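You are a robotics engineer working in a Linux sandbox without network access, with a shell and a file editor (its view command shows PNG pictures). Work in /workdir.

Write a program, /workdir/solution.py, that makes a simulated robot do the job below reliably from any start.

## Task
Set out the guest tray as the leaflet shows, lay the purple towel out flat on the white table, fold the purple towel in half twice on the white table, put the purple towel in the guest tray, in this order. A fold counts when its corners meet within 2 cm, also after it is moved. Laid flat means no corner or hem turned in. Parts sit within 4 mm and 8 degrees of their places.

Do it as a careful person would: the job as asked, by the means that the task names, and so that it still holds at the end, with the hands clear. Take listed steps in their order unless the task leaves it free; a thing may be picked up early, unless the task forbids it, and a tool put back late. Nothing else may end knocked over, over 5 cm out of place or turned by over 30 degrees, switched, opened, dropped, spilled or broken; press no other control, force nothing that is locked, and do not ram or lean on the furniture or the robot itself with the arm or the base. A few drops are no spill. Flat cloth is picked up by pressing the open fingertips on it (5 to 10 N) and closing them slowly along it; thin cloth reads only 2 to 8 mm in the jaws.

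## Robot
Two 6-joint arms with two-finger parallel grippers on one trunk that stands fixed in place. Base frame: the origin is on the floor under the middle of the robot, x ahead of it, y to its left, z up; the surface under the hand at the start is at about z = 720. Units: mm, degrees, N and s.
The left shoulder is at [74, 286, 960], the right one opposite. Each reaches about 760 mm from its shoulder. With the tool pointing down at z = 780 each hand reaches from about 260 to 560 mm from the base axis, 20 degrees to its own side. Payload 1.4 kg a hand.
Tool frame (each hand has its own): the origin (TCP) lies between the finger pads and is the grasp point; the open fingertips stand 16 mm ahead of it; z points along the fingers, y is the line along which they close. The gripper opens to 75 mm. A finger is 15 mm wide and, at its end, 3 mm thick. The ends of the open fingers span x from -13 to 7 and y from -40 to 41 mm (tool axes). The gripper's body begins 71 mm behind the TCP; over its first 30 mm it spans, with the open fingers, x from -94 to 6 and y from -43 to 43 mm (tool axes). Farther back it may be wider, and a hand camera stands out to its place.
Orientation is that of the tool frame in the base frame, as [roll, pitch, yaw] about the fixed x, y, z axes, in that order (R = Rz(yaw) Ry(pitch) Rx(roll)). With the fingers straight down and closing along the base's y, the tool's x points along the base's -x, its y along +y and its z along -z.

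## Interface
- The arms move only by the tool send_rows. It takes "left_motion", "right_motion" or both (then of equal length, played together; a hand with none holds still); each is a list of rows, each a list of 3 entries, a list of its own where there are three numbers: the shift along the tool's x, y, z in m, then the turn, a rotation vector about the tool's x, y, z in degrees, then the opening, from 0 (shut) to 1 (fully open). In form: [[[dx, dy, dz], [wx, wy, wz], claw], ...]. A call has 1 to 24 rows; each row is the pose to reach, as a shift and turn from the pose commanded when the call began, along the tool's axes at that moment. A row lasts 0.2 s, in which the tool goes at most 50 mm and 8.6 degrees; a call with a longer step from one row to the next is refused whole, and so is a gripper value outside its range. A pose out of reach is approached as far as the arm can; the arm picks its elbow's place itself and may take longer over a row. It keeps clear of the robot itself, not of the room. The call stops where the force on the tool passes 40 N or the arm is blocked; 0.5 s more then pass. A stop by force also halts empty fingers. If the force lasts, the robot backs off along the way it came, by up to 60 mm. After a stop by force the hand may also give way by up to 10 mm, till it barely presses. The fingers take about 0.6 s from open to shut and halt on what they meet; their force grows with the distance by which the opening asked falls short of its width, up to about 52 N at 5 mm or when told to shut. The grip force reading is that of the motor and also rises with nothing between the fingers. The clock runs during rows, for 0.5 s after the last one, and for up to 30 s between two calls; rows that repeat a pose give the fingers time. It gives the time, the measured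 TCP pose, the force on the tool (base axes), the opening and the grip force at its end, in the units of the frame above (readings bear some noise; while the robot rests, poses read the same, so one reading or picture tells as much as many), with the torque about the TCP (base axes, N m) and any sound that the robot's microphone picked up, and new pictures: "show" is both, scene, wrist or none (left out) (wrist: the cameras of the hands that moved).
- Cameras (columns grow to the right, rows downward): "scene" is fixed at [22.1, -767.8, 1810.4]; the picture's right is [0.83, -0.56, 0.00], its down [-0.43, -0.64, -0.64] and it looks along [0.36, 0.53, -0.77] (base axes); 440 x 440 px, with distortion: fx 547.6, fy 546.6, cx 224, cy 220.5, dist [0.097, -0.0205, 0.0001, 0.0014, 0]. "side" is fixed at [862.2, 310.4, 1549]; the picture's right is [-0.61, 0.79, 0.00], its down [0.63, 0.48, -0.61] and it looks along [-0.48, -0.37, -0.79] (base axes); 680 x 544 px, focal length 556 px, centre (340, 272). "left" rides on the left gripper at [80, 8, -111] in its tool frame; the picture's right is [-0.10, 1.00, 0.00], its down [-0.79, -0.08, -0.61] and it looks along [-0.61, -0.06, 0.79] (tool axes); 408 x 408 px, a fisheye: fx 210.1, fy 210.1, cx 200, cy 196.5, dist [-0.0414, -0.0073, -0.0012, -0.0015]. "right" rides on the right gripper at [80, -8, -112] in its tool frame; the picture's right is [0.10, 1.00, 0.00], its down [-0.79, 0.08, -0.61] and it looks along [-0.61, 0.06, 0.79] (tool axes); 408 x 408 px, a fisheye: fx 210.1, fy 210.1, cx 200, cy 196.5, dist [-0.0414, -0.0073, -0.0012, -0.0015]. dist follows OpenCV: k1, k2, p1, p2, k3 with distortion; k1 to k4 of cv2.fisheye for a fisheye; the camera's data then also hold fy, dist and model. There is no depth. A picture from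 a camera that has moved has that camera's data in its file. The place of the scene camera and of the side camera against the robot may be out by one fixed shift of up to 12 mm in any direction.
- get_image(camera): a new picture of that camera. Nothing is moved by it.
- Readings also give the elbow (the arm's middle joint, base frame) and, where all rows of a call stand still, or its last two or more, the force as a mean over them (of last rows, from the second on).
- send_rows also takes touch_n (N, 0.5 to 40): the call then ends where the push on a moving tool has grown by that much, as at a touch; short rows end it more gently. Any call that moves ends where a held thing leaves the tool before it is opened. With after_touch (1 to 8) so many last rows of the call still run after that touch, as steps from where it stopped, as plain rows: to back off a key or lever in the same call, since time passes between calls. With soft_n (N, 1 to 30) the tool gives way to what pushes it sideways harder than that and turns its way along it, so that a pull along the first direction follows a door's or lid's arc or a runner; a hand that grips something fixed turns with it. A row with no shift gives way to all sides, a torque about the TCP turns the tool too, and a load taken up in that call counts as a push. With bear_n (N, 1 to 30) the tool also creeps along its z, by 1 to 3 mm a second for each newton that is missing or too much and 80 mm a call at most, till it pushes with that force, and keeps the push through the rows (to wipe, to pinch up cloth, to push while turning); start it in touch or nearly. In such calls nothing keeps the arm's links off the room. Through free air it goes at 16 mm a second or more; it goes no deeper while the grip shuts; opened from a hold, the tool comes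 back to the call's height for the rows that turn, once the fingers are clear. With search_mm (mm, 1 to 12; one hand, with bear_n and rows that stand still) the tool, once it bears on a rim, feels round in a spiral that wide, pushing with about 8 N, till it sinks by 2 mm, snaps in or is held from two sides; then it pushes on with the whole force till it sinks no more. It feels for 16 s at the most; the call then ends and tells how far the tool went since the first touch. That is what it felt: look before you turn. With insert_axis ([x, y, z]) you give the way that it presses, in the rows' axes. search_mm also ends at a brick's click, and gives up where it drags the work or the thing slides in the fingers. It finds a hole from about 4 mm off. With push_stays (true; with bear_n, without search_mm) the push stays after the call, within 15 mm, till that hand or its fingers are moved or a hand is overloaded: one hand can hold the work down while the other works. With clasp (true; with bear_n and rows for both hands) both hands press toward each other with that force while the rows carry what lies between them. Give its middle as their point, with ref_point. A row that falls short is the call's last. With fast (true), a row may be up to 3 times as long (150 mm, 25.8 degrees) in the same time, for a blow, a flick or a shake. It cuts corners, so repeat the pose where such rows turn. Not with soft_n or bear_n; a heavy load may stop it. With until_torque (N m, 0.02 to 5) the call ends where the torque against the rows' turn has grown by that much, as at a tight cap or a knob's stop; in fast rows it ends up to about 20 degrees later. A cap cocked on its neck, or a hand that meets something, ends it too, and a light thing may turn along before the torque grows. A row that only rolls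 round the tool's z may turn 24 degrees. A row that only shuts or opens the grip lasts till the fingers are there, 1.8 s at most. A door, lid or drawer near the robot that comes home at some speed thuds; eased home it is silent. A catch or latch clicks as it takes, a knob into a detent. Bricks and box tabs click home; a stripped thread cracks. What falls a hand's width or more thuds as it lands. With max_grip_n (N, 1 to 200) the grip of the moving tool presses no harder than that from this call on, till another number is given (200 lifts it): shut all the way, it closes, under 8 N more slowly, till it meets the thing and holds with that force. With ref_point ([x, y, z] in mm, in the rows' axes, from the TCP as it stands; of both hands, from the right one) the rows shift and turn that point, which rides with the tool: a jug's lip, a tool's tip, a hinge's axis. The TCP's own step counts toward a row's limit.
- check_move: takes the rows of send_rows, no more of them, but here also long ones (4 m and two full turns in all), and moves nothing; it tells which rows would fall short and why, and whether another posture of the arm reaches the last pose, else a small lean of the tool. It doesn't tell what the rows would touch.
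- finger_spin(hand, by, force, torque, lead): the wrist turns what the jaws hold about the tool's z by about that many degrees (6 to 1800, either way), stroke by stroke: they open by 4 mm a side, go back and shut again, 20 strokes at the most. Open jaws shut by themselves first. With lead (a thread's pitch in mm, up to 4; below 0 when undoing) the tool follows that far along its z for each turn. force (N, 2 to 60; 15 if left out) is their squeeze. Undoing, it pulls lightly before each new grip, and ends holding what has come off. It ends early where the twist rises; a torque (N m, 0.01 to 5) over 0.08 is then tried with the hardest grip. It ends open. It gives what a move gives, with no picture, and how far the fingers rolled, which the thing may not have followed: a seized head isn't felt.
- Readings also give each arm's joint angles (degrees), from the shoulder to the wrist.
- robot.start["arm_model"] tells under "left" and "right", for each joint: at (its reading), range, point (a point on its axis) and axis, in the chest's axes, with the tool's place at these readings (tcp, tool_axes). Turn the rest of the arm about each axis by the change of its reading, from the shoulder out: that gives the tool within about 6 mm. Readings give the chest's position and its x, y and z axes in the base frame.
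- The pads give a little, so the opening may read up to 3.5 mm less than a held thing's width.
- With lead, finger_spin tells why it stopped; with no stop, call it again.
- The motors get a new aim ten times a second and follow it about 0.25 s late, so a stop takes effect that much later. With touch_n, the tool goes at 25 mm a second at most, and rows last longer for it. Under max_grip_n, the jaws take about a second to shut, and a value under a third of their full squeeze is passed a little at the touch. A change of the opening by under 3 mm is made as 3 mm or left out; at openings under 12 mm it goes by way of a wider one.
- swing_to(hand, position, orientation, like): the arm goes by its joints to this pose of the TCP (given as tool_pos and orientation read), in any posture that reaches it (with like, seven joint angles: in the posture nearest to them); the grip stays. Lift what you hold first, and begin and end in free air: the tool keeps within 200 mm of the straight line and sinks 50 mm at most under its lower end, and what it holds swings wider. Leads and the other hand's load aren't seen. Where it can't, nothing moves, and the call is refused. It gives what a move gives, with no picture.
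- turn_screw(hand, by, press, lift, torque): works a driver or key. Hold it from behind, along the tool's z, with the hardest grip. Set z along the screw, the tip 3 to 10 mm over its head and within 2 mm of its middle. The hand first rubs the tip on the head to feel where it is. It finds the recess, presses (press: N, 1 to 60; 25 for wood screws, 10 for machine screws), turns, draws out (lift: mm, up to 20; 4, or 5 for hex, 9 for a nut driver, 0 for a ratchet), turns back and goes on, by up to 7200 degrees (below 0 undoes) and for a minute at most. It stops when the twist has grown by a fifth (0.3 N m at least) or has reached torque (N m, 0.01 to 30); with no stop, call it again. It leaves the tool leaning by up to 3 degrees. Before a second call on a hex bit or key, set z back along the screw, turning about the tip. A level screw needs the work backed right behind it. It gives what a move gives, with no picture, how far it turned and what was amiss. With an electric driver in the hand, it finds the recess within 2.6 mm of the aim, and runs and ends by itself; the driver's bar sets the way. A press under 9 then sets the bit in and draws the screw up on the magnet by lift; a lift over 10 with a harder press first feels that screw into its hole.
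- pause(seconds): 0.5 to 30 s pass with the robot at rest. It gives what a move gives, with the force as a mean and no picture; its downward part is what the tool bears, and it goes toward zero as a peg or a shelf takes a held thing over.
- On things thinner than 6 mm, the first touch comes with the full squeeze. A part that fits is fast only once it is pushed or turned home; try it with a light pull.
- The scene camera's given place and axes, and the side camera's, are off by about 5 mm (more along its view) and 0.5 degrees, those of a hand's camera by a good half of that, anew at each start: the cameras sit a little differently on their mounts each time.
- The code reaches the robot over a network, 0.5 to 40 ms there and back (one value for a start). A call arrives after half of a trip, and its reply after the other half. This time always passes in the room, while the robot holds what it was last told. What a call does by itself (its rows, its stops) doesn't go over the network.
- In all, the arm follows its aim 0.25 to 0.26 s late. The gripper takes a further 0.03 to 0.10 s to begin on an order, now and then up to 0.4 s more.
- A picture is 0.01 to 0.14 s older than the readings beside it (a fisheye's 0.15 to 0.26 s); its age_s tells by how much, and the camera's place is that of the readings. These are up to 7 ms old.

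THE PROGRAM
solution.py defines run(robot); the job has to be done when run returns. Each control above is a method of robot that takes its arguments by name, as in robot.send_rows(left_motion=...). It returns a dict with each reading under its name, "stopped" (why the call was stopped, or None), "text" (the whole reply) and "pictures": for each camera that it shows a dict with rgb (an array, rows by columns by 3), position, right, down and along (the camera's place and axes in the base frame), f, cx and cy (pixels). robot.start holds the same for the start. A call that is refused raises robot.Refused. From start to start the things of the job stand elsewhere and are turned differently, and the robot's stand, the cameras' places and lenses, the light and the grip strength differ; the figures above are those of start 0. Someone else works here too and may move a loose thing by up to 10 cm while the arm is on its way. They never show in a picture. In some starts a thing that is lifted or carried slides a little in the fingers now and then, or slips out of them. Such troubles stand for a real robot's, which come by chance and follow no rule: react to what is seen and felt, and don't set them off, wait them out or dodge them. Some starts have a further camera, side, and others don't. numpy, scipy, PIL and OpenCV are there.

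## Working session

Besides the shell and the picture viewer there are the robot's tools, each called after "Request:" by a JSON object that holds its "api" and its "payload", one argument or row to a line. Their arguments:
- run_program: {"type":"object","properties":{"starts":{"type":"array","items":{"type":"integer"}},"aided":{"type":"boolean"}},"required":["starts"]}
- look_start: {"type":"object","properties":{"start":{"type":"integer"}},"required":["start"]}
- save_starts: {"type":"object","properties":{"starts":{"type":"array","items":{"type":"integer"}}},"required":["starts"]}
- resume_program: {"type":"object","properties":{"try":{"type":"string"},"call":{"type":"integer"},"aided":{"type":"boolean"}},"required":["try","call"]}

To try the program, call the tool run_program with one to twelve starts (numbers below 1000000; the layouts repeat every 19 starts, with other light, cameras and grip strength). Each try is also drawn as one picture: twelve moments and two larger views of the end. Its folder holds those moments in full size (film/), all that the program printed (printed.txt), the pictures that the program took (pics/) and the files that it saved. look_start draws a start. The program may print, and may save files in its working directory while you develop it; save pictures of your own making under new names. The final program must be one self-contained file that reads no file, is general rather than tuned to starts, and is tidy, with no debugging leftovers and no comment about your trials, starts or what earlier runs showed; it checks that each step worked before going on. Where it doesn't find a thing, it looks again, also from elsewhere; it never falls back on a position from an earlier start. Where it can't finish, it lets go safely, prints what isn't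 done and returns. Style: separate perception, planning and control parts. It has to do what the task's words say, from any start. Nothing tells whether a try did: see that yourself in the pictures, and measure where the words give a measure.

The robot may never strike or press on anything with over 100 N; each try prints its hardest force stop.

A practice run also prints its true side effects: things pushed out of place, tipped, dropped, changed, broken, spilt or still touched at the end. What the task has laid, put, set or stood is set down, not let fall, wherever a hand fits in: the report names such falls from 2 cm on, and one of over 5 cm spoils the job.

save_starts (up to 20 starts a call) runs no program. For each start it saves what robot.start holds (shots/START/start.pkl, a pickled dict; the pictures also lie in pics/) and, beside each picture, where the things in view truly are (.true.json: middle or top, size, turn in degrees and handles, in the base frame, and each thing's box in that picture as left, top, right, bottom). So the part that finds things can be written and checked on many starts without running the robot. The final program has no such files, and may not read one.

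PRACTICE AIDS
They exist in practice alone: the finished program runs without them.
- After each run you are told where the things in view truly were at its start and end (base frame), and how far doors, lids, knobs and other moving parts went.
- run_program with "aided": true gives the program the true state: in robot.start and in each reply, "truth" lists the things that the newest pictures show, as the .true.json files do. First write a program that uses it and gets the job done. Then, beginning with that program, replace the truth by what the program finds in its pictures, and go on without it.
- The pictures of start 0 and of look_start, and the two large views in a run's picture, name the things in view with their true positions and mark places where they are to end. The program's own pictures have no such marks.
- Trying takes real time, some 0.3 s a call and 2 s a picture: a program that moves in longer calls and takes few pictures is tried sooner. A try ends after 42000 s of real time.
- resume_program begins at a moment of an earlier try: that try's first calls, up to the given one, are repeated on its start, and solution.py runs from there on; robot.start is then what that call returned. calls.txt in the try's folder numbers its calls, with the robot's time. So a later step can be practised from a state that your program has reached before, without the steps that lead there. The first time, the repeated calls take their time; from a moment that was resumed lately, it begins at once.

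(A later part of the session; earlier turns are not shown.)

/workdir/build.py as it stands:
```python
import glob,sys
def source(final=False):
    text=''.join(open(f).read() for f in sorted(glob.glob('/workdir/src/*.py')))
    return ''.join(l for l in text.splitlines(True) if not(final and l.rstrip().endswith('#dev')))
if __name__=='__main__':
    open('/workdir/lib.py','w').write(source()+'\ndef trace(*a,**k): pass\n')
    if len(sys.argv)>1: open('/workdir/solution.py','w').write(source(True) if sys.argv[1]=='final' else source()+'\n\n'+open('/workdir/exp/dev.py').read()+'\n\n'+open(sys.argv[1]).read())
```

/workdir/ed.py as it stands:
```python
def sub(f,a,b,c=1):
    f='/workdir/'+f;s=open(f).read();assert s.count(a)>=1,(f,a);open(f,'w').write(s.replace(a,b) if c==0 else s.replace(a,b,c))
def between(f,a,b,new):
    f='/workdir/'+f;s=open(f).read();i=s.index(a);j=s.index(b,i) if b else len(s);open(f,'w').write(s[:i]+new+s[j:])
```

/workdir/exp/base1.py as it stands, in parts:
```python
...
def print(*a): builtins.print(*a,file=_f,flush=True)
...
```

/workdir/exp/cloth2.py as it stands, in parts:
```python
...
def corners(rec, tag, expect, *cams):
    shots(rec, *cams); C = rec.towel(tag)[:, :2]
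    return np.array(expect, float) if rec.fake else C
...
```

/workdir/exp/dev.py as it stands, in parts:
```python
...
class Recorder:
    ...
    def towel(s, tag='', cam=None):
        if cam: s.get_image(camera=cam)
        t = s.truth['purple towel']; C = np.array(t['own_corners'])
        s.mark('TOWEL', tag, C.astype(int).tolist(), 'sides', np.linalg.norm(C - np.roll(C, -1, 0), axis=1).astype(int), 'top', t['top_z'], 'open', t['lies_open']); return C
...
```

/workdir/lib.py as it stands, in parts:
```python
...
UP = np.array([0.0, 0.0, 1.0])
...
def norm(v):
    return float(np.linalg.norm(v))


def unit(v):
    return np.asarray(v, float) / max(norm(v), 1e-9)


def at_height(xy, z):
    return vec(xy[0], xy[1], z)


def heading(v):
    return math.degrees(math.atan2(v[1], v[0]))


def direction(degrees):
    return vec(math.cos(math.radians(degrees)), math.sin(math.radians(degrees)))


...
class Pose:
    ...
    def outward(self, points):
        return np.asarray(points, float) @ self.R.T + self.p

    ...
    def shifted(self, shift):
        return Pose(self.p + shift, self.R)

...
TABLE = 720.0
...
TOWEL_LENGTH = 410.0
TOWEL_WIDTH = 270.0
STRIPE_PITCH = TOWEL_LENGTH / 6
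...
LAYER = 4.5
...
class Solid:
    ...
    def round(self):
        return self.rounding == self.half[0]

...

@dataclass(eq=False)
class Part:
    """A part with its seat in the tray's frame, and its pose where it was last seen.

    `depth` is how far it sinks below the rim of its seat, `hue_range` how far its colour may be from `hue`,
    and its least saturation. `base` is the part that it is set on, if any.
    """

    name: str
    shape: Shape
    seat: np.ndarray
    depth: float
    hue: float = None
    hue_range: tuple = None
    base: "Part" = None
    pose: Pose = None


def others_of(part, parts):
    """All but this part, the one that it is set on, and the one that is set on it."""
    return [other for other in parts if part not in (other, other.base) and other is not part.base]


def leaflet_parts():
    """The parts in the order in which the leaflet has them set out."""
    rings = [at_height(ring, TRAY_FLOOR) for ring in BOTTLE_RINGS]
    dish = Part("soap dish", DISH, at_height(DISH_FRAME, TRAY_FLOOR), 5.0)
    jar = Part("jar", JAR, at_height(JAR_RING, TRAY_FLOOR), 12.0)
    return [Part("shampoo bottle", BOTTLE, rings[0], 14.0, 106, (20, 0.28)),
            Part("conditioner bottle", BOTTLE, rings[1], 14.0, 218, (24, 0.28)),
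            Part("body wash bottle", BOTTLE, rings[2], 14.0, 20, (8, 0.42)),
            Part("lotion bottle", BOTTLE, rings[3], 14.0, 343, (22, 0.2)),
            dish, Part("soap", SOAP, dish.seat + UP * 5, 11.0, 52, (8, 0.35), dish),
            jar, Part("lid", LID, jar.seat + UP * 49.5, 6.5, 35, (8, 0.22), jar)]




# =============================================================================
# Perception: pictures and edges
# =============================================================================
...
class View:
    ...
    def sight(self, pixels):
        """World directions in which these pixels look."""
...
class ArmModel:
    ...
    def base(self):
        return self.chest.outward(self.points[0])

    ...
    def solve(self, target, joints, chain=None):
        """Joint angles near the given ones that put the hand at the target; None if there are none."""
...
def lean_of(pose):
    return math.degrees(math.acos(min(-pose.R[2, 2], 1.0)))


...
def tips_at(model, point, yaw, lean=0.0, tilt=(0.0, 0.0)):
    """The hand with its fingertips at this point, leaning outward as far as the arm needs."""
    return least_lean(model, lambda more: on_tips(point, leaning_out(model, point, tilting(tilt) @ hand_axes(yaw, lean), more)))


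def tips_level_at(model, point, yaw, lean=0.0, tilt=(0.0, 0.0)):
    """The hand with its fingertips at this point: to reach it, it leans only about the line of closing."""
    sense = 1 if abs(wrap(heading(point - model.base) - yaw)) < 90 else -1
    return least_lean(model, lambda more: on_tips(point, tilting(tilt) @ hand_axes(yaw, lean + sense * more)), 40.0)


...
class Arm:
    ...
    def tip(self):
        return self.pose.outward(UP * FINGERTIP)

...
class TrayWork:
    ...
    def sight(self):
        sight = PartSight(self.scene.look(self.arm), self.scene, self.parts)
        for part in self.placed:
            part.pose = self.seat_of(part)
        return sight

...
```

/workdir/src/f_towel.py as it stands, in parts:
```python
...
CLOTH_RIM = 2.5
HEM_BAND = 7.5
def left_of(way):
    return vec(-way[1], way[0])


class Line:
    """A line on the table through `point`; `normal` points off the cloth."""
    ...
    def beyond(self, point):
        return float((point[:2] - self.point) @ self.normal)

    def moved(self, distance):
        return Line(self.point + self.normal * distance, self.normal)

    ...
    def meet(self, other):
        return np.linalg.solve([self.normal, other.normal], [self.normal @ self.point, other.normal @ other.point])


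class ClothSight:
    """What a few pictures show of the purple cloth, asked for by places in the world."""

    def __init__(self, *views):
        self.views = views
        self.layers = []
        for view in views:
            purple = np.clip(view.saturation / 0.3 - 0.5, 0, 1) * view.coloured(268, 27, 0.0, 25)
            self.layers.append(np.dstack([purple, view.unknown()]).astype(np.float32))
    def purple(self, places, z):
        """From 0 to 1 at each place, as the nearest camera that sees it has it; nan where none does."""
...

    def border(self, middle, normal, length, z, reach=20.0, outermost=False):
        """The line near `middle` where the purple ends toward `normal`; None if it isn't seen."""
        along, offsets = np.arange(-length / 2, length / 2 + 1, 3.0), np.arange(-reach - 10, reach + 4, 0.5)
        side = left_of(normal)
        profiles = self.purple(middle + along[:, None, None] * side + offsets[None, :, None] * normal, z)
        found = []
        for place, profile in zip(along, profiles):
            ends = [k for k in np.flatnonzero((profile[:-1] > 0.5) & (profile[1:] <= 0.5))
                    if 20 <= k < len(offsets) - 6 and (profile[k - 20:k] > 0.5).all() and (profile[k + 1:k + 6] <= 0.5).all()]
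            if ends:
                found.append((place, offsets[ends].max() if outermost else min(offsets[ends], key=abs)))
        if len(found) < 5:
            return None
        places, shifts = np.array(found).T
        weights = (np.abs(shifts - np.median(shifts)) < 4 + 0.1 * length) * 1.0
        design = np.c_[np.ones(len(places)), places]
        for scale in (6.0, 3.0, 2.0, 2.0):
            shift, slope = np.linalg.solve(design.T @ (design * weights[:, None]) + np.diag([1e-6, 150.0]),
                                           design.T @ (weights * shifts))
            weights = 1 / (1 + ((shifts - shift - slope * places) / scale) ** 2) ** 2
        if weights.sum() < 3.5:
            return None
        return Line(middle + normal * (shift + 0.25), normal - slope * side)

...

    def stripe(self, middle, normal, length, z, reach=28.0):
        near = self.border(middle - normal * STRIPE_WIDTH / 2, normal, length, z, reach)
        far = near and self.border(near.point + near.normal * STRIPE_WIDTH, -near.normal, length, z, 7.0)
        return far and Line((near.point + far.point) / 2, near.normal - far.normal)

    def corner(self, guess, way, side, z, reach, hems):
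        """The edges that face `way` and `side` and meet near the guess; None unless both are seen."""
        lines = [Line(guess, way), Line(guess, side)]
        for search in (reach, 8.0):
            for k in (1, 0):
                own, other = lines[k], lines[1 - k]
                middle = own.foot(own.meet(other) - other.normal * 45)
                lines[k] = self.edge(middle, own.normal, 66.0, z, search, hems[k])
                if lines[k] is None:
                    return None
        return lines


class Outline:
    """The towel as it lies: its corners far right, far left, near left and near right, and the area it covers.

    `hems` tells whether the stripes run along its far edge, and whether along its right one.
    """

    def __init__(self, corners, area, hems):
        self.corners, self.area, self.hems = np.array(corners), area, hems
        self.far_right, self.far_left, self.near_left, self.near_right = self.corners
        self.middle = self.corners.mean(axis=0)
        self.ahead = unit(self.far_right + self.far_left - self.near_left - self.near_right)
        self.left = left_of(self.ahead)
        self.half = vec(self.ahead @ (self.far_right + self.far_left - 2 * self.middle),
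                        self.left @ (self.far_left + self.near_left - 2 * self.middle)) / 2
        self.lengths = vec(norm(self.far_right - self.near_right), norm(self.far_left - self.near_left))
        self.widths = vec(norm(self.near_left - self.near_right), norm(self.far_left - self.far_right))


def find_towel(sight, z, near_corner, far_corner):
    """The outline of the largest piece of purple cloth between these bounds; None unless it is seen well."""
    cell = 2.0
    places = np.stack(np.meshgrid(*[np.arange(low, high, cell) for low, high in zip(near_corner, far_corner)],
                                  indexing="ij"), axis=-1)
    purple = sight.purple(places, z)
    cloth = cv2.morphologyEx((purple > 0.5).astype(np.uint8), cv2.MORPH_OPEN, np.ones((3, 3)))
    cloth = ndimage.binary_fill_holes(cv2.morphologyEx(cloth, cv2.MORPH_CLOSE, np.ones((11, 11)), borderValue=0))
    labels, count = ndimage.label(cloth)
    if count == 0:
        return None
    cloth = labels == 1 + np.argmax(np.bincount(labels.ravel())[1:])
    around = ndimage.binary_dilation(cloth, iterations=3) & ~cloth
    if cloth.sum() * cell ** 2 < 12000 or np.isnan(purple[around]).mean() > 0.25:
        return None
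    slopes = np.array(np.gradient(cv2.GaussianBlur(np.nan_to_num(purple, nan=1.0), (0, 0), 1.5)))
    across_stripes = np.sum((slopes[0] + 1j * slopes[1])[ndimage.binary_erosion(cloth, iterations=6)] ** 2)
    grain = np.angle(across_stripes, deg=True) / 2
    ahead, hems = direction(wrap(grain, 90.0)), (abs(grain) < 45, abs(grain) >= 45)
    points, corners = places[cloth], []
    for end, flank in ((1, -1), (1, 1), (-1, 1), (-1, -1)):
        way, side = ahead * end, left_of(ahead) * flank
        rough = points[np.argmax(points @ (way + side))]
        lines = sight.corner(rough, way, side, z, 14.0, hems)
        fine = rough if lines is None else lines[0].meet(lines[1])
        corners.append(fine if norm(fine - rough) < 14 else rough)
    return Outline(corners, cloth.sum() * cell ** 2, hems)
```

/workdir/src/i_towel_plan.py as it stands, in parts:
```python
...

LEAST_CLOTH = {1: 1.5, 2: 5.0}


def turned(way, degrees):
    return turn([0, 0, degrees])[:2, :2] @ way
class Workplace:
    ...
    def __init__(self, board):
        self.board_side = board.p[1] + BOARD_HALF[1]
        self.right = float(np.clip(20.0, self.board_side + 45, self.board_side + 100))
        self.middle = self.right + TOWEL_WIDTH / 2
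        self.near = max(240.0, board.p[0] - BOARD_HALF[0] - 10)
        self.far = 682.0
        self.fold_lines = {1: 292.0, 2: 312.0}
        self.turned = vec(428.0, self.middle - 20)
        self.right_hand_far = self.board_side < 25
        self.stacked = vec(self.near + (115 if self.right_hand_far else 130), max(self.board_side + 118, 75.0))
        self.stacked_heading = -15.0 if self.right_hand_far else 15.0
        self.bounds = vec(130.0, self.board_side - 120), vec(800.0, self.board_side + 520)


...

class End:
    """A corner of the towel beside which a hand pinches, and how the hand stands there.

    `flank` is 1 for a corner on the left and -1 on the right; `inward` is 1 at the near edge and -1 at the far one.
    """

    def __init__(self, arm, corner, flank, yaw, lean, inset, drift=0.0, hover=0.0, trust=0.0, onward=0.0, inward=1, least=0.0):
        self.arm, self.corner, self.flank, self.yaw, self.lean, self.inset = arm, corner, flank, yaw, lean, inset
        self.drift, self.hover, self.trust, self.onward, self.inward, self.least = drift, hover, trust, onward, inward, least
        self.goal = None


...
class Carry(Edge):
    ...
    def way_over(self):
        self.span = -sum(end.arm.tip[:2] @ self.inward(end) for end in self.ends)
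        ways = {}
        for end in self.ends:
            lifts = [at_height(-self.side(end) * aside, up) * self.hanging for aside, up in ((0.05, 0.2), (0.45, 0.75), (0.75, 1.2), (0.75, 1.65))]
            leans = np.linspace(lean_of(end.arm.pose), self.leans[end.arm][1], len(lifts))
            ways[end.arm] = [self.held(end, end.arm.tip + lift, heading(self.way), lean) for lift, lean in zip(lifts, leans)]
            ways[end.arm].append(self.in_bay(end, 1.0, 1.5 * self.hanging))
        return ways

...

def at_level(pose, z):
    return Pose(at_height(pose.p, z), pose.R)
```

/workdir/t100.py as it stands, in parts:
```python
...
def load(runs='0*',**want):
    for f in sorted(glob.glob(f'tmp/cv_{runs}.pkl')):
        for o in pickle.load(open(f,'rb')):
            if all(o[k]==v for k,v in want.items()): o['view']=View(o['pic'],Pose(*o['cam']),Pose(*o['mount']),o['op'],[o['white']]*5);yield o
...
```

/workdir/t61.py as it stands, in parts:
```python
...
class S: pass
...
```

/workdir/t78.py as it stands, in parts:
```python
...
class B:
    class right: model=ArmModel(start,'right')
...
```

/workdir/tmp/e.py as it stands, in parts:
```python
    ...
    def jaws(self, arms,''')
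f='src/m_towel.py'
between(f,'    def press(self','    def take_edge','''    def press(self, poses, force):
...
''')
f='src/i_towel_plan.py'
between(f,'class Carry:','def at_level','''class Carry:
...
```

```bash
cd /workdir && cat src/b_shapes.py ed.py && python t45.py 041 FOLD2,END && cat t98.py | head -30
```

```text
# =============================================================================
# Known shapes (mm). The world frame is the base frame, levelled on the tray.
# =============================================================================

TABLE = 720.0
BOARD = 728.0
TRAY_FLOOR = 734.0
TRAY_TOP = 754.0

# In the tray's frame: its middle is the origin, and the towel bay is on the +y side.
TRAY_HALF = vec(134.0, 153.0)
TRAY_WALL = 6.0
DIVIDER_Y = -36.1
BOTTLE_RINGS = [vec(x, -61.5) for x in (96.0, 32.0, -32.0, -96.0)]
JAR_RING = vec(63.8, -114.1)
DISH_FRAME = vec(-63.8, -114.2)
DISH_FRAME_HALF = vec(42.0, 30.0)
BAY = vec(0.0, 57.0)
BOARD_MIDDLE = vec(-10.3, -77.3)
BOARD_HALF = vec(165.0, 240.0)

# In the tool frame, with y counted from a finger's pad.
FULL_OPENING = 75.0
FINGERTIP = 16.0
FINGER_Z = vec(14.0, 6.0, -4.0, -16.0, -28.0, -40.0, -60.0)
FINGER_BACK_X = vec(-7.1, -14.5, -21.6, -29.1, -36.2, -45.0, -80.0)
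FINGER_OUTER_Y = vec(-0.3, 2.3, 4.0, 6.1, 11.1, 16.1, 24.5)
FINGER_FRONT_X = 9.5
FINGER_END = vec(5.85, 1.5, FINGERTIP)

TOWEL_LENGTH = 410.0
TOWEL_WIDTH = 270.0
STRIPE_PITCH = TOWEL_LENGTH / 6
STRIPE_WIDTH = 8.0
LAYER = 4.5
def sub(f,a,b,c=1):
    f='/workdir/'+f;s=open(f).read();assert s.count(a)>=1,(f,a);open(f,'w').write(s.replace(a,b) if c==0 else s.replace(a,b,c))
def between(f,a,b,new):
    f='/workdir/'+f;s=open(f).read();i=s.index(a);j=s.index(b,i) if b else len(s);open(f,'w').write(s[:i]+new+s[j:])
(u hemward, v outward, z) bottom to top
(-1,0) 152 w7.4/7.8 1:[2,-1,11|3,25,12] w8.6/5.3 F[1,1,6|2,4,12|1,-2,24]=6 w9.1/8.9,8.2,7.8 E[-50,-64,1|-58,-59,11|-55,-61,22]=83
(-1,0) 153 w8.1/2.9 1:[-2,3,6|-2,21,12] w8.7/7.2 F[-3,7,4|6,6,11|11,3,23]=15 w11.0/7.2,8.1,8.1 E[-38,-20,0|-54,-14,0|-59,-17,3]=61
(-1,0) 154 w4.0/6.0 1:[-1,-2,11|-1,37,13] w6.0/6.2,1.6,6.4 F[-4,8,7|-12,4,29|-21,1,34]=21 w12.0/10.6 E[6,-14,4|9,-16,11|7,-7,17]=18
(-1,0) 155 w6.4/4.1 1:[0,-1,12|-1,28,12] w7.5/4.3,7.8 F[1,2,6|-4,-7,12|-5,-3,25]=10 w11.0/9.0 E[3,-2,5|4,3,11|8,-5,15]=9
(-1,0) 156 w6.0/3.1 1:[0,-2,6|-2,25,13] w8.1/9.1 F[-1,0,6|0,-6,12|0,0,23]=6 w9.1/10.4,9.1,10.4 E[10,-12,4|9,-9,11|15,-16,18]=22
(-1,0) 157 w4.1/3.1 1:[-3,4,5|5,30,12] w3.1/9.9,4.8,5.4 F[-6,13,5|-20,4,12|-28,10,27]=30 w11.2/11.2 E[-9,-16,2|-12,-8,18|-10,-12,29]=18
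(-1,0) 159 w8.6/2.9 1:[-4,4,5|1,23,10] w9.0/8.8 F[-4,5,4|-2,5,14|-2,6,22]=6 w8.8/11.0 E[7,-4,4|7,-6,12|3,-8,18]=9
(-1,0) 161 w3.9/3.1 1:[2,1,5|1,26,8] w9.0/4.8,7.3 F[1,6,5|-1,8,13|-4,7,23]=8 w8.7/12.3 E[7,-10,4|9,-15,14|11,-14,20]=18
(-1,0) 162 w4.3/3.5 1:[2,0,5|-1,28,10] w6.2/8.0 F[1,3,6|0,-12,11|-2,-3,27]=15 w10.4/10.1 E[5,-10,3|6,3,11|9,-8,15]=13
(-1,0) 167 w8.7/2.8 1:[0,-7,6|2,34,13] w7.4/8.4 F[-2,0,5|-1,9,9|-5,11,16]=12 w9.6/12.1,9.6,10.2 E[4,2,5|6,-7,9|11,-13,11]=17
(-1,0) 168 w7.2/6.0 1:[2,1,5|2,27,11] w6.2/7.2 F[0,4,5|-18,8,12|-20,2,27]=20 w8.6/11.5 E[6,-4,3|21,-10,12|20,-6,26]=23
(-1,0) 169 w4.0/7.6 1:[0,-10,6|-3,27,14] w6.4/7.2 F[0,-5,6|-6,-13,11|-7,-10,27]=14 w8.0/11.2,8.8,7.2 E[-4,-5,5|-10,5,12|-5,-4,15]=12
"""fold-2 R corner: survey/refined error vs truth (u = along hem normal)"""
import sys,glob,re,numpy as np
rows=[]
for run in sys.argv[1:]:
  for d in sorted(glob.glob(f'runs/{run}_start*')):
    s=open(d+'/out.txt').read()
    if 'TOWEL FOLD2' not in s: continue
    s2=s[s.index('TOWEL TURNED'):s.index('TOWEL FOLD2')+120];m=re.findall(r'#(\d+) t=\d+ w=\d+ corner (\S+) (\S+) TRUE (\S+)',s2)
    n,a,b,C=m[0];C=np.array(eval(C));a=np.array(eval(a));b=eval(b)
    F=np.array(eval(re.search(r'TOWEL FOLD2 (\[\[.*?\]\])',s2)[1]));v=(C[1]-C[0])[:2];v=v/np.linalg.norm(v);u=np.array([v[1],-v[0]])
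    g=re.findall(r'goal (\S+) (\S+) TRUE (\S+)|goal (\S+) (\S+)\n',s2);gl=[x for x in g if x[3]];G=np.array(eval([x for x in g if x[0]][1][2]));ge=eval(gl[1][4])
    rows.append((d[5:].replace('_start',' '),n,'survey %+3d %+3d'%((a-C[0,:2])@u,(a-C[0,:2])@v),'refined '+('%+3d %+3d'%((b-C[0,:2])@u,(b-C[0,:2])@v) if b else 'None   '),'c3 %+3d'%((C[3]-C[0])[:2]@u),'goal '+('%+3d %+3d'%((ge-G[1,:2])@u,(ge-G[1,:2])@v) if ge else 'None   '),'F c0-c1 u %+3d v %+3d c3-c2 u %+3d v %+3d'%((F[0]-F[1])[:2]@u,(F[0]-F[1])[:2]@v,(F[3]-F[2])[:2]@u,(F[3]-F[2])[:2]@v),'n',len(m)-1,re.search(r'pinched \S+ \S+ (\S+) \| \S+ \S+ (\S+)',s2).groups()))
for r in rows: print(*r)
```

```bash
cd /workdir && cat > tmp/p1.py <<'EOF'
from ed import *
between('src/f_towel.py','    def border(self','    def stripe(self','''    def _across(self, middle, normal, length, z, offsets):
        """Pairs of a place along the line through `middle` and the purple at these offsets from it."""
        along = np.arange(-length / 2, length / 2 + 1, 3.0)
        return zip(along, self.purple(middle + along[:, None, None] * left_of(normal) + offsets[None, :, None] * normal, z))

    def border(self, middle, normal, length, z, reach=20.0, outermost=False):
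        """The line near `middle` where the purple ends toward `normal`; None if it isn't seen."""
        offsets, found = np.arange(-reach - 10, reach + 4, 0.5), []
        for place, profile in self._across(middle, normal, length, z, offsets):
            ends = [k for k in np.flatnonzero((profile[:-1] > 0.5) & (profile[1:] <= 0.5))
                    if 20 <= k < len(offsets) - 6 and (profile[k - 20:k] > 0.5).all() and (profile[k + 1:k + 6] <= 0.5).all()]
            if ends:
                found.append((place, offsets[ends].max() if outermost else min(offsets[ends], key=abs)))
        return line_through(found, middle, normal, length)

    def foot(self, middle, normal, length, reach):
        """Where the cloth meets the table, seen from beyond that edge: its cut side is purple even at a hem."""
        offsets, found = np.arange(-reach, reach + 4, 0.5), []
        for place, profile in self._across(middle, normal, length, TABLE + 1, offsets):
            last = np.flatnonzero(profile > 0.15).max(initial=-1)
            if 0 <= last < len(offsets) - 5 and not np.isnan(profile[last:last + 5]).any():
                found.append((place, offsets[last]))
        return line_through(found, middle, normal, length)

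    def edge(self, middle, normal, length, z, reach=20.0, hem=False):
        """An outer edge of the cloth. At a hem a white band lies beyond the purple."""
        if hem and all(Line(middle, normal).beyond(view.camera.p) > 50 for view in self.views):
            return self.foot(middle, normal, length, max(reach, 20.0))
        line = self.border(middle, normal, length, z, reach, outermost=not hem)
        return line and line.moved(HEM_BAND if hem else -CLOTH_RIM)

''')
between('src/f_towel.py','    def corner(self','class Outline','''    def corner(self, guess, way, side, z, reach, hems, lengths=(66.0, 66.0)):
        """Where the edges that face `way` and `side` meet near the guess; None unless both are seen."""
        lines = [Line(guess, way), Line(guess, side)]
        for search in (reach, 8.0):
            for k in (1, 0):
                own, other = lines[k], lines[1 - k]
                middle = own.foot(own.meet(other) - other.normal * (0.65 * lengths[k] + 2))
                lines[k] = self.edge(middle, own.normal, lengths[k], z, search, hems[k])
                if lines[k] is None:
                    return None
        return lines[0].meet(lines[1])


''')
sub('src/f_towel.py','''class ClothSight:''','''def line_through(found, middle, normal, length):
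    """The line through most of these (place along, offset from) a line by `middle`; None if too few agree."""
    if len(found) < 5:
        return None
    places, shifts = np.array(found).T
    weights = (np.abs(shifts - np.median(shifts)) < 4 + 0.1 * length) * 1.0
    design = np.c_[np.ones(len(places)), places]
    for scale in (6.0, 3.0, 2.0, 2.0):
        shift, slope = np.linalg.solve(design.T @ (design * weights[:, None]) + np.diag([1e-6, 150.0]), design.T @ (weights * shifts))
        weights = 1 / (1 + ((shifts - shift - slope * places) / scale) ** 2) ** 2
    if weights.sum() < 3.5:
        return None
    return Line(middle + normal * (shift + 0.25), normal - slope * left_of(normal))


class ClothSight:''')
sub('src/f_towel.py','''        lines = sight.corner(rough, way, side, z, 14.0, hems)
        fine = rough if lines is None else lines[0].meet(lines[1])
        corners.append(fine if norm(fine - rough) < 14 else rough)''','''        fine = sight.corner(rough, way, side, z, 14.0, hems)
        corners.append(fine if fine is not None and norm(fine - rough) < 14 else rough)''')
sub('src/f_towel.py','def foot(self, middle, normal, length, reach)','def base(self, middle, normal, length, reach)')
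sub('src/f_towel.py','return self.foot(middle, normal, length, max','return self.base(middle, normal, length, max')
EOF
python tmp/p1.py && python build.py exp/e35.py && cat > t104.py <<'EOF'
from t100 import *
import collections
R=collections.defaultdict(list);W={}
for o in load():
    C=o['C'];key=o['side'],o['kind'],o['k']
    if key==('right','corner',0): v=unit((C[1]-C[0])[:2]);W[o['run']]=v,-left_of(v)
    if o['run'] not in W or o['k']>1: continue
    v,u=W[o['run']];S=ClothSight(o['view']);g=o['guess'];way=-v if o['kind']=='corner' else v
    if o['side']=='right': c=(C[0] if o['kind']=='corner' else C[1])[:2];s=u
    else: c=(C[0] if o['kind']=='corner' else C[1])[:2]-u*205;s=-u
    reach=22 if o['kind']=='corner' else 45 if o['k']==0 else 26
    for ln in((66,66),(44,44),(30,44),(36,44)):
        p=S.corner(g,way,s,729,reach,(False,True),ln)
        R[key,ln].append([np.nan]*2 if p is None else [(p-c)@s,(p-c)@way])
    R[key,'old'].append([np.nan]*2 if o['found'] is None else [(o['found']-c)@s,(o['found']-c)@way])
for k,r in R.items():
    r=np.array(r);print(k,len(r),'none',np.isnan(r[:,0]).sum(),'mean',np.nanmean(r,0).round(1),'sd',np.nanstd(r,0).round(1),'range',np.nanmin(r,0).round(),np.nanmax(r,0).round())
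EOF
python t104.py
```

```text
(('right', 'corner', 0), (66, 66)) 82 none 0 mean [ 0.7 -0.6] sd [2.7 1.3] range [-6. -4.] [6. 3.]
(('right', 'corner', 0), (44, 44)) 82 none 0 mean [-0.  -1.7] sd [2.8 1.3] range [-8. -5.] [5. 1.]
(('right', 'corner', 0), (30, 44)) 82 none 0 mean [ 0.  -2.6] sd [2.8 1.2] range [-7. -6.] [5. 0.]
(('right', 'corner', 0), (36, 44)) 82 none 0 mean [ 0.  -2.3] sd [2.8 1.2] range [-7. -6.] [5. 0.]
(('right', 'corner', 0), 'old') 82 none 2 mean [-1.1 -0.2] sd [5.8 1.4] range [-19.  -3.] [17.  3.]
(('left', 'corner', 0), (66, 66)) 82 none 15 mean [ 7.1 -7.7] sd [3.6 4.6] range [ -2. -18.] [15.  3.]
(('left', 'corner', 0), (44, 44)) 82 none 71 mean [ 7.7 -9.3] sd [2.4 6.4] range [  4. -20.] [12. -1.]
(('left', 'corner', 0), (30, 44)) 82 none 79 mean [ 6.  -7.9] sd [2.5 8. ] range [  4. -19.] [10. -2.]
(('left', 'corner', 0), (36, 44)) 82 none 78 mean [ 6.8 -8.5] sd [2.6 6.9] range [  4. -19.] [ 9. -1.]
(('left', 'corner', 0), 'old') 82 none 13 mean [ 5.6 -6. ] sd [3.4 3.7] range [ -5. -13.] [11.  5.]
(('right', 'goal', 0), (66, 66)) 82 none 0 mean [-3.3  5. ] sd [3.3 4.4] range [-15.  -7.] [ 4. 13.]
(('right', 'goal', 0), (44, 44)) 82 none 0 mean [-3.8  3.1] sd [3.  4.4] range [-15. -10.] [ 3. 11.]
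(('right', 'goal', 0), (30, 44)) 82 none 0 mean [-3.8  3.3] sd [3.1 4.2] range [-15. -10.] [ 3. 10.]
(('right', 'goal', 0), (36, 44)) 82 none 0 mean [-3.8  3. ] sd [3.  4.3] range [-15. -10.] [ 3. 11.]
(('right', 'goal', 0), 'old') 82 none 5 mean [-9.   5.9] sd [7.5 5.3] range [-19. -10.] [21. 15.]
(('left', 'goal', 0), (66, 66)) 82 none 0 mean [ 5.4 15. ] sd [2.5 7.9] range [-1. -9.] [11. 33.]
(('left', 'goal', 0), (44, 44)) 82 none 1 mean [ 5.4 15.2] sd [6.7 8.3] range [-50. -17.] [11. 33.]
(('left', 'goal', 0), (30, 44)) 82 none 0 mean [ 5.5 11.7] sd [6.6 7.7] range [-50. -16.] [12. 28.]
(('left', 'goal', 0), (36, 44)) 82 none 1 mean [ 5.5 13.8] sd [6.7 8. ] range [-50. -17.] [12. 31.]
(('left', 'goal', 0), 'old') 82 none 0 mean [ 4.9 17.5] sd [2.2 7.5] range [-2.  1.] [11. 32.]
(('right', 'goal', 1), (66, 66)) 82 none 0 mean [5.5 4. ] sd [3.1 3.7] range [ 0. -6.] [12. 14.]
(('right', 'goal', 1), (44, 44)) 82 none 1 mean [5.6 2.1] sd [3.2 3.4] range [ 0. -7.] [13. 12.]
(('right', 'goal', 1), (30, 44)) 82 none 1 mean [5.7 2.1] sd [3.2 3.1] range [ 0. -6.] [13. 11.]
(('right', 'goal', 1), (36, 44)) 82 none 1 mean [5.6 2. ] sd [3.2 3.4] range [ 0. -7.] [13. 11.]
(('right', 'goal', 1), 'old') 82 none 1 mean [-1.7  5.2] sd [7.2 4.9] range [-10. -14.] [26. 15.]
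(('left', 'goal', 1), (66, 66)) 82 none 0 mean [ 5.8 26.6] sd [2.6 8.9] range [-1.  4.] [11. 47.]
(('left', 'goal', 1), (44, 44)) 82 none 0 mean [ 6.  25.5] sd [2.7 8.9] range [-1.  3.] [12. 46.]
(('left', 'goal', 1), (30, 44)) 82 none 0 mean [ 6.1 22.9] sd [2.6 8.7] range [-1.  1.] [12. 43.]
(('left', 'goal', 1), (36, 44)) 82 none 0 mean [ 6.1 24.4] sd [2.6 8.8] range [-1.  2.] [12. 45.]
(('left', 'goal', 1), 'old') 82 none 0 mean [ 4.3 25.6] sd [2.6 8.9] range [-3.  2.] [10. 46.]
(('left', 'corner', 1), (66, 66)) 10 none 1 mean [-4.6  6.4] sd [5.6 6.9] range [-13.  -6.] [ 5. 17.]
(('left', 'corner', 1), (44, 44)) 10 none 4 mean [-2.9  5. ] sd [5.5 5.6] range [-12.  -3.] [ 5. 15.]
(('left', 'corner', 1), (30, 44)) 10 none 6 mean [-6.3  7.7] sd [3.2 4.9] range [-12.   1.] [-4. 15.]
(('left', 'corner', 1), (36, 44)) 10 none 4 mean [-2.8  5.2] sd [5.5 5.9] range [-12.  -4.] [ 5. 15.]
(('left', 'corner', 1), 'old') 10 none 2 mean [-5.  10.3] sd [5.2 6.3] range [-14.   3.] [ 3. 22.]
(('right', 'corner', 1), (66, 66)) 3 none 1 mean [3.  0.9] sd [1.1 0.2] range [2. 1.] [4. 1.]
(('right', 'corner', 1), (44, 44)) 3 none 1 mean [ 0.4 -0.5] sd [0.3 0.1] range [ 0. -1.] [ 1. -0.]
(('right', 'corner', 1), (30, 44)) 3 none 1 mean [ 0.5 -1.3] sd [0.2 0.5] range [ 0. -2.] [ 1. -1.]
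(('right', 'corner', 1), (36, 44)) 3 none 1 mean [ 0.5 -1.2] sd [0.2 0.4] range [ 0. -2.] [ 1. -1.]
(('right', 'corner', 1), 'old') 3 none 0 mean [18.4  0.6] sd [2.8 1.7] range [15. -1.] [22.  3.]
```

```bash
cd /workdir && cat > tmp/mc.py <<'EOF'
import numpy as np,itertools
r=np.random.default_rng(0);N=20000
def n(a,b): return r.normal(size=(N,2))*np.array([a,b])
def gap(P): return np.max([np.linalg.norm(a-b,axis=1) for a,b in itertools.combinations(P,2)],0)
for m in(-1,5,9,13):
    best=[]
    for l in(-4,0,4):
      for u in(-6,-3):
        for x in range(-10,12,2):
            c1=n(0,0);c2=n(2,4)+(-1,l);c0=n(4,5.5)+(u,x);c3=c0+n(3.5,4.5)+(0,m)
            F=gap([c1,c2,c3,c0]);s=n(4,4)+(-7,9)
            E=gap([c1+s,c2+n(2,2),c3+n(2,2),c0+n(2,2)])
            best.append((((F<20)&(E<20)).mean(),(F<20).mean(),(E<20).mean(),l,u,x))
    print(m,max(best))
EOF
python tmp/mc.py; cat t45.py
```

```text
-1 (np.float64(0.8562), np.float64(0.9502), np.float64(0.8755), 4, -3, 6)
5 (np.float64(0.82305), np.float64(0.93235), np.float64(0.85085), 4, -3, 2)
9 (np.float64(0.7486), np.float64(0.89075), np.float64(0.7892), 4, -3, 0)
13 (np.float64(0.60395), np.float64(0.7473), np.float64(0.6825), 4, -3, 0)
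import sys,re,glob,numpy as np
def f(D): return str(np.round(D).astype(int).tolist()).replace(' ','').replace('],[','|').replace('[[','[').replace(']]',']')
rows=[];show=sys.argv[2].split(',') if len(sys.argv)>2 else ['FOLD2','AGAIN','END']
for fn in glob.glob(f'runs/{sys.argv[1]}_start*/out.txt'):
    o=[];M=False;W=[]
    for l in open(fn):
        if l.startswith('variant'): o+=[l[8:].split('yb')[0].replace(' ',''),fn.split('start')[1][:-8].rjust(2)];M=l.startswith('variant (1,')
        if 'CRASH' in l: o.append(l[-70:].strip())
        if ' pinched ' in l: W.append('/'.join(re.findall(r'\] (\S+) \|',l)))
        m=re.search(r'TOWEL (\w+) (\[\[.*?\]\])',l)
        if not m: continue
        C=np.array(eval(m[2]),float);top=re.search(r'top (\d+)',l)[1]
        if m[1]=='FOLD1':
            v=(C[1]-C[0])[:2];v/=np.linalg.norm(v);A=np.array([[v[1],-v[0],0],[v[0],v[1],0],[0,0,1]]).T
            o.append('w'+','.join(W)+' 1:'+f(np.array([C[2]-C[1],C[3]-C[0]])@A));W=[]
        elif m[1] in show:
            order=[0,3,2,1] if M else [1,2,3,0];D=C[order]-C[order[0]]
            D=np.c_[-D[:,0],-D[:,1],D[:,2]] if m[1]=='END' else np.c_[D[:,1]*(1 if M else -1),D[:,0],D[:,2]]
            H=np.linalg.norm(D[:,None,:2]-D[None,:,:2],axis=2)
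            o.append(('w'+','.join(W)+' ')*bool(W)+m[1][0]+f(D[1:])+f'={H.max():.0f}');W=[]
    rows.append(' '.join(o))
print('(u hemward, v outward, z) bottom to top');print(*sorted(rows),sep='\n')
```

```bash
cd /workdir && python - <<'EOF'
from ed import *
sub('t45.py',"D=np.c_[-D[:,0],-D[:,1],D[:,2]] if m[1]=='END'","D=D if m[1]=='END'")
EOF
python t45.py 041 FOLD2,END | cut -c8-; grep -A32 "TOWEL STACKED" runs/041_start152/out.txt | cut -c1-230
```

```text
ard, v outward, z) bottom to top
152 w7.4/7.8 1:[2,-1,11|3,25,12] w8.6/5.3 F[1,1,6|2,4,12|1,-2,24]=6 w9.1/8.9,8.2,7.8 E[50,64,1|58,59,11|55,61,22]=83
153 w8.1/2.9 1:[-2,3,6|-2,21,12] w8.7/7.2 F[-3,7,4|6,6,11|11,3,23]=15 w11.0/7.2,8.1,8.1 E[38,20,0|54,14,0|59,17,3]=61
154 w4.0/6.0 1:[-1,-2,11|-1,37,13] w6.0/6.2,1.6,6.4 F[-4,8,7|-12,4,29|-21,1,34]=21 w12.0/10.6 E[-6,14,4|-9,16,11|-7,7,17]=18
155 w6.4/4.1 1:[0,-1,12|-1,28,12] w7.5/4.3,7.8 F[1,2,6|-4,-7,12|-5,-3,25]=10 w11.0/9.0 E[-3,2,5|-4,-3,11|-8,5,15]=9
156 w6.0/3.1 1:[0,-2,6|-2,25,13] w8.1/9.1 F[-1,0,6|0,-6,12|0,0,23]=6 w9.1/10.4,9.1,10.4 E[-10,12,4|-9,9,11|-15,16,18]=22
157 w4.1/3.1 1:[-3,4,5|5,30,12] w3.1/9.9,4.8,5.4 F[-6,13,5|-20,4,12|-28,10,27]=30 w11.2/11.2 E[9,16,2|12,8,18|10,12,29]=18
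159 w8.6/2.9 1:[-4,4,5|1,23,10] w9.0/8.8 F[-4,5,4|-2,5,14|-2,6,22]=6 w8.8/11.0 E[-7,4,4|-7,6,12|-3,8,18]=9
161 w3.9/3.1 1:[2,1,5|1,26,8] w9.0/4.8,7.3 F[1,6,5|-1,8,13|-4,7,23]=8 w8.7/12.3 E[-7,10,4|-9,15,14|-11,14,20]=18
162 w4.3/3.5 1:[2,0,5|-1,28,10] w6.2/8.0 F[1,3,6|0,-12,11|-2,-3,27]=15 w10.4/10.1 E[-5,10,3|-6,-3,11|-9,8,15]=13
167 w8.7/2.8 1:[0,-7,6|2,34,13] w7.4/8.4 F[-2,0,5|-1,9,9|-5,11,16]=12 w9.6/12.1,9.6,10.2 E[-4,-2,5|-6,7,9|-11,13,11]=17
168 w7.2/6.0 1:[2,1,5|2,27,11] w6.2/7.2 F[0,4,5|-18,8,12|-20,2,27]=20 w8.6/11.5 E[-6,4,3|-21,10,12|-20,6,26]=23
169 w4.0/7.6 1:[0,-10,6|-3,27,14] w6.4/7.2 F[0,-5,6|-6,-13,11|-7,-10,27]=14 w8.0/11.2,8.8,7.2 E[4,5,5|10,-5,12|5,4,15]=12
#135 t=196 w=1717 TOWEL STACKED [[451, 262, 750], [450, 261, 723], [449, 263, 729], [448, 266, 735]] sides [27  6  6 15] top 751.0 open 0.27
use C
#140 t=205 w=1758 touched [272,175,731] [-2,-3,5] | [448,219,730] [0,0,3] |
#141 t=206 w=1773 pressed [272,175,729] [-1,-2,10] | [447,219,727] [1,0,9] |
#142 t=208 w=1829 pinched [297,184,731] [-2,-2,12] 9.1 | [427,213,730] [2,1,9] 8.9 |
#145 t=213 w=1904 spread [442,218,727] [0,0,6] |
#150 t=218 w=1983 touched [447,219,731] [-1,0,3] |
#151 t=219 w=1998 pressed [446,220,728] [0,0,6] |
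#152 t=221 w=2040 pinched [429,214,730] [2,0,9] 8.2 |
#155 t=225 w=2106 spread [441,218,728] [-1,-2,6] |
#160 t=230 w=2169 touched [448,220,730] [0,0,3] |
#161 t=231 w=2183 pressed [447,219,727] [2,0,9] |
#162 t=234 w=2219 pinched [427,212,730] [1,1,11] 7.8 |
#164 t=234 w=2237 held [300,189,740] 8.4 [427,212,733] 7.4 [1,0,2] [0,1,2] TRUE [[409,242,772],[442,258,726],[430,256,746],[433,248,747]] 0.23
#168 t=241 w=2323 over [337,-125,875] 8.2 [468,-122,876] 6.8 [-4,3,-1] [1,1,-1] TRUE [[449,-78,898],[440,-70,738],[481,-77,873],[479,-86,883]] 0.19
#170 t=245 w=2438 down [341,-24,755] 8.2 [475,-27,756] 6.8 [-2,0,1] [-1,-2,0] TRUE [[463,11,789],[443,-35,736],[488,17,760],[487,7,768]] 0.23
#171 t=246 w=2489 touched [341,-23,746] [-2,0,5] | [473,-26,747] [-2,2,2] |
#172 t=247 w=2522 pressed [341,-23,747] [0,-1,4] | [473,-25,746] [0,0,4] |
#173 t=249 w=2599 spread [327,-25,743] [1,1,4] | [484,-23,741] [-2,-1,4] |
#180 t=261 w=2698 TOWEL END [[483, 26, 758], [428, -35, 736], [478, 29, 737], [486, 24, 747]] sides [85 81 13 11] top 774.0 open 0.27
```

```bash
cd /workdir && cat > tmp/p2.py <<'EOF'
from ed import *
F='src/f_towel.py';P='src/i_towel_plan.py';M='src/m_towel.py'
sub(F,', hems, lengths=(66.0, 66.0)):',', hems):');sub(F,'other.normal * (0.65 * lengths[k] + 2))','other.normal * 45)');sub(F,'own.normal, lengths[k], z','own.normal, 66.0, z')
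sub(P,'''LEAST_CLOTH = {1: 1.5, 2: 5.0}


''','''
''')
between(P,'class End:','def at_level','''@dataclass(eq=False)
class End:
    """A corner of the towel beside which a hand pinches, and how the hand stands there."""

    arm: object
    corner: np.ndarray
    flank: int              # 1 for a corner on the left, -1 on the right
    yaw: float
    lean: float
    inset: float            # from the corner along the edge to the fingers
    least: float            # the opening at which the fingers hold every layer
    tilt: float = 0.0       # lowers the finger that stands on the table
    inward: int = 1         # 1 at the near edge, -1 at the far one
    drift: float = 0.0      # how far to the left of its goal the corner is aimed
    short: float = 0.0      # how far before its goal the hand stops
    goal: np.ndarray = None


class Edge:
    """The towel is pinched beside two corners: one finger stands on the table and one on the cloth, `bite`
    from the edge, and they shut on the tuck that rises between them."""

    def __init__(self, towel, layers, ends, bite, opening):
        self.layers, self.ends, self.bite, self.opening = layers, ends, bite, opening
        self.hems, self.way = towel.hems, towel.ahead
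        self.top = TABLE + layers * LAYER
        self.follow = opening / 4

    def side(self, end):
        return left_of(self.way) * end.flank

    def inward(self, end):
        return self.way * end.inward

    def yaw(self, end):
        return heading(self.way) + end.yaw

    def pinch_pose(self, end):
        middle = end.corner + self.inward(end) * (self.bite - self.opening / 2) - self.side(end) * end.inset
        level = TABLE + 1 + 0.42 * self.opening * math.sin(math.radians(end.tilt))
        return tips_level_at(end.arm.model, at_height(middle, level), self.yaw(end), end.lean, self.inward(end) * end.tilt)


class Fold(Edge):
    """The near edge is lifted and laid over onto the far edge. Its tucks unroll the way that it is carried."""

    UNROLL = 12.0
    length = hover = line = None

    @property
    def free(self):
        return self.length / 2 - self.bite

    def raised(self, middle):
        """Poses that lift the edge and draw the rest of the cloth till its middle is near the fold's line."""
        middle = middle + self.way * (self.line - middle[0]) / self.way[0]
        span = norm(self.ends[0].arm.tip[:2] - self.ends[1].arm.tip[:2]) + sum(end.inset for end in self.ends)
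        poses = {}
        for end in self.ends:
            place = middle - self.way * 38 + self.side(end) * (span / 2 - end.inset)
            end.goal = place + self.way * (self.length / 2 + 38) + self.side(end) * end.inset
            high = tips_at(end.arm.model, at_height(place, TABLE + 1.42 * self.free - 19), self.yaw(end), end.lean)
            poses[end.arm] = [end.arm.pose.shifted(UP * 30), high]
        return poses

    def square_to_goals(self):
        self.way = left_of(unit(self.ends[0].goal - self.ends[1].goal))

    def to_go(self, end):
        return (end.goal - end.arm.tip[:2]) @ self.way

    def pose(self, end, short, height):
        place = end.goal - self.way * short - self.side(end) * end.inset + left_of(self.way) * end.drift
        return tips_at(end.arm.model, at_height(place, self.top + height), self.yaw(end), end.lean)

    def arc(self, end, slack=0.0):
        """Keeps the lifted cloth just slack enough that the fold doesn't roll beyond the middle."""
        heights = np.linspace(self.free, self.hover, 4)
        return [self.pose(end, height + self.bite + spare + slack, height) for height, spare in zip(heights, (22, 4, -8, -17))]


class FirstFold(Fold):
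    """Hem onto hem. The upper layer becomes the inside of the second fold and has the shorter way round it,
    so its right corner is laid that much inside the lower one."""

    length, hover, line = TOWEL_LENGTH, 58.0, 292.0

    def __init__(self, towel, left, right):
        super().__init__(towel, 1, [End(right, towel.near_right, -1, 90.0, 12.0, 30.0, 1.5, drift=25.0, short=-4.5),
                                    End(left, towel.near_left, 1, 90.0, 0.0, 20.0, 1.5, drift=-1.0)], 30.0, 48.0)

    def shortfall(self, end, stripe):
        """By how much the hovering hem would miss its goal: by the hand's place, and by the stripe behind it."""
        by_hand = self.to_go(end) - (43.0 if end.flank > 0 else 55.0)
        if stripe is None:
            return by_hand
        trust, bulge = (0.85, 7.0) if end.flank > 0 else (0.4, 3.0)
        return by_hand + trust * (stripe - 2 * STRIPE_PITCH - bulge - by_hand)


class SecondFold(Fold):
    """Across the doubled towel, whose hems lie on the right. The hands lean apart to fit beside each other."""

    length, hover, line = TOWEL_WIDTH, 48.0, 312.0

    def __init__(self, towel, left, right):
        super().__init__(towel, 2, [End(right, towel.near_right, -1, 90.0, 25.0, 26.0, 5.0, tilt=8.0, drift=-4.0, short=39.0),
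                                    End(left, towel.near_left, 1, 90.0, -20.0, 26.0, 5.0, tilt=8.0, drift=-1.0, short=38.0)], 44.0, 62.0)

    def arc(self, end, slack=0.0):
        return super().arc(end, slack + (3.0 if end.flank > 0 else 8.0))


class Carry(Edge):
    """The folded towel is pinched at both its ends beside its open side, and carried between the hands like a
    stretcher. Only its closed side hangs down, so the layers can't shift at the corners.

    It is lifted toward that side and set down away from it, so that what hangs always trails. The hands lean
    apart to keep one's wrist clear of the other's forearm; the right one stands up again beside the bottles.
    """

    INSET, TILT = 42.0, 7.0
    HANGING = TOWEL_WIDTH / 2 - INSET
    FIRST_TOUCH, REST = -68.0, 72.0 - INSET

    def __init__(self, towel, place, bay, left, right):
        leans = ((12, 27, 8), (25, 35, 35)) if place.right_hand_far else ((28, 32, 8), (20, 25, 22))
        self.leans = dict(zip((right, left), leans))
        ends = [End(arm, towel.far_left, 1, yaw, self.leans[arm][0], self.INSET, 9.5, tilt=13.0, inward=-1) if far else
                End(arm, towel.near_left, 1, yaw, self.leans[arm][0], self.INSET, 6.0, tilt=9.0)
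                for arm, yaw, far in ((right, 90.0, place.right_hand_far), (left, -90.0, not place.right_hand_far))]
        super().__init__(towel, 4, ends, 48.0, 62.0)
        self.follow = (self.opening - 12) * 0.45
        self.bay, self.span = bay, None

    def held(self, end, point, yaw, lean, reach=tips_at):
        return reach(end.arm.model, point, yaw + end.yaw, lean, direction(yaw) * end.inward * self.TILT)

    def in_bay(self, end, along, height, spread=0.0):
        """The hand over the bay, from where the towel first touches (1) to where it rests (0)."""
        point = self.bay.outward((-end.inward * (self.span / 2 + spread), self.REST + along * (self.FIRST_TOUCH - self.REST), height))
        _, carrying, resting = self.leans[end.arm]
        return self.held(end, point, self.bay.yaw, resting + along * (carrying - resting), tips_at if along > 0.5 else tips_level_at)

    def way_over(self):
        self.span = -sum(end.arm.tip[:2] @ self.inward(end) for end in self.ends)
        ways = {}
        for end in self.ends:
            lifts = [at_height(-self.side(end) * aside, up) * self.HANGING for aside, up in ((0.05, 0.2), (0.45, 0.75), (0.75, 1.2), (0.75, 1.65))]
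            leans = np.linspace(self.leans[end.arm][0], self.leans[end.arm][1], len(lifts))
            ways[end.arm] = [self.held(end, end.arm.tip + lift, heading(self.way), lean) for lift, lean in zip(lifts, leans)]
            ways[end.arm].append(self.in_bay(end, 1.0, 1.5 * self.HANGING))
        return ways

    def way_down(self):
        return {end.arm: [self.in_bay(end, along, up * self.HANGING) for along, up in ((1.0, 1.05), (0.62, 0.72), (0.25, 0.4), (0.0, 0.2))]
                for end in self.ends}

    def at_rest(self, spread=0.0):
        return {end.arm: self.in_bay(end, 0.0, 7.0, spread) for end in self.ends}


''')
sub(P,"        self.fold_lines = {1: 292.0, 2: 312.0}\n","")
sub(P,"leans = np.linspace(self.leans[end.arm][0], self","leans = np.linspace(lean_of(end.arm.pose), self")
EOF
python tmp/p2.py; grep -n "onward\|short" src/m_towel.py
```

```text
137:    def shortfall(self, fold, end, sight):
138:        """By how much the edge would stay short of its goal if it were laid down now."""
146:        trace("short", end.arm.side, "loop", by_loop and round(by_loop, 1), "stripe", by_stripe and round(by_stripe, 1), "tip", round(ahead), round((end.goal - end.arm.tip[:2]) @ fold.side(end)), round(end.arm.tip[2]), "w", end.arm.width)  #dev
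158:            missing = {end: self.shortfall(fold, end, sights[end]) for end in fold.ends}
159:            short = {end: (end.goal - end.arm.tip[:2]) @ fold.way - np.clip(missing[end], -8, 20) for end in fold.ends}
162:            self.body.move({end.arm: [fold.pose(end, short[end] + max(3.0, -missing[end]), fold.hover)] for end in fold.ends}, rows=2, dwell=1)
164:            short = {end: TUNE["tip", end.flank] + end.onward for end in fold.ends}
165:        lows = {end.arm: fold.pose(end, short[end] - end.onward, 14.0) for end in fold.ends}
171:        [self.shortfall(fold, end, sights[end]) for end in fold.ends]  #dev
```

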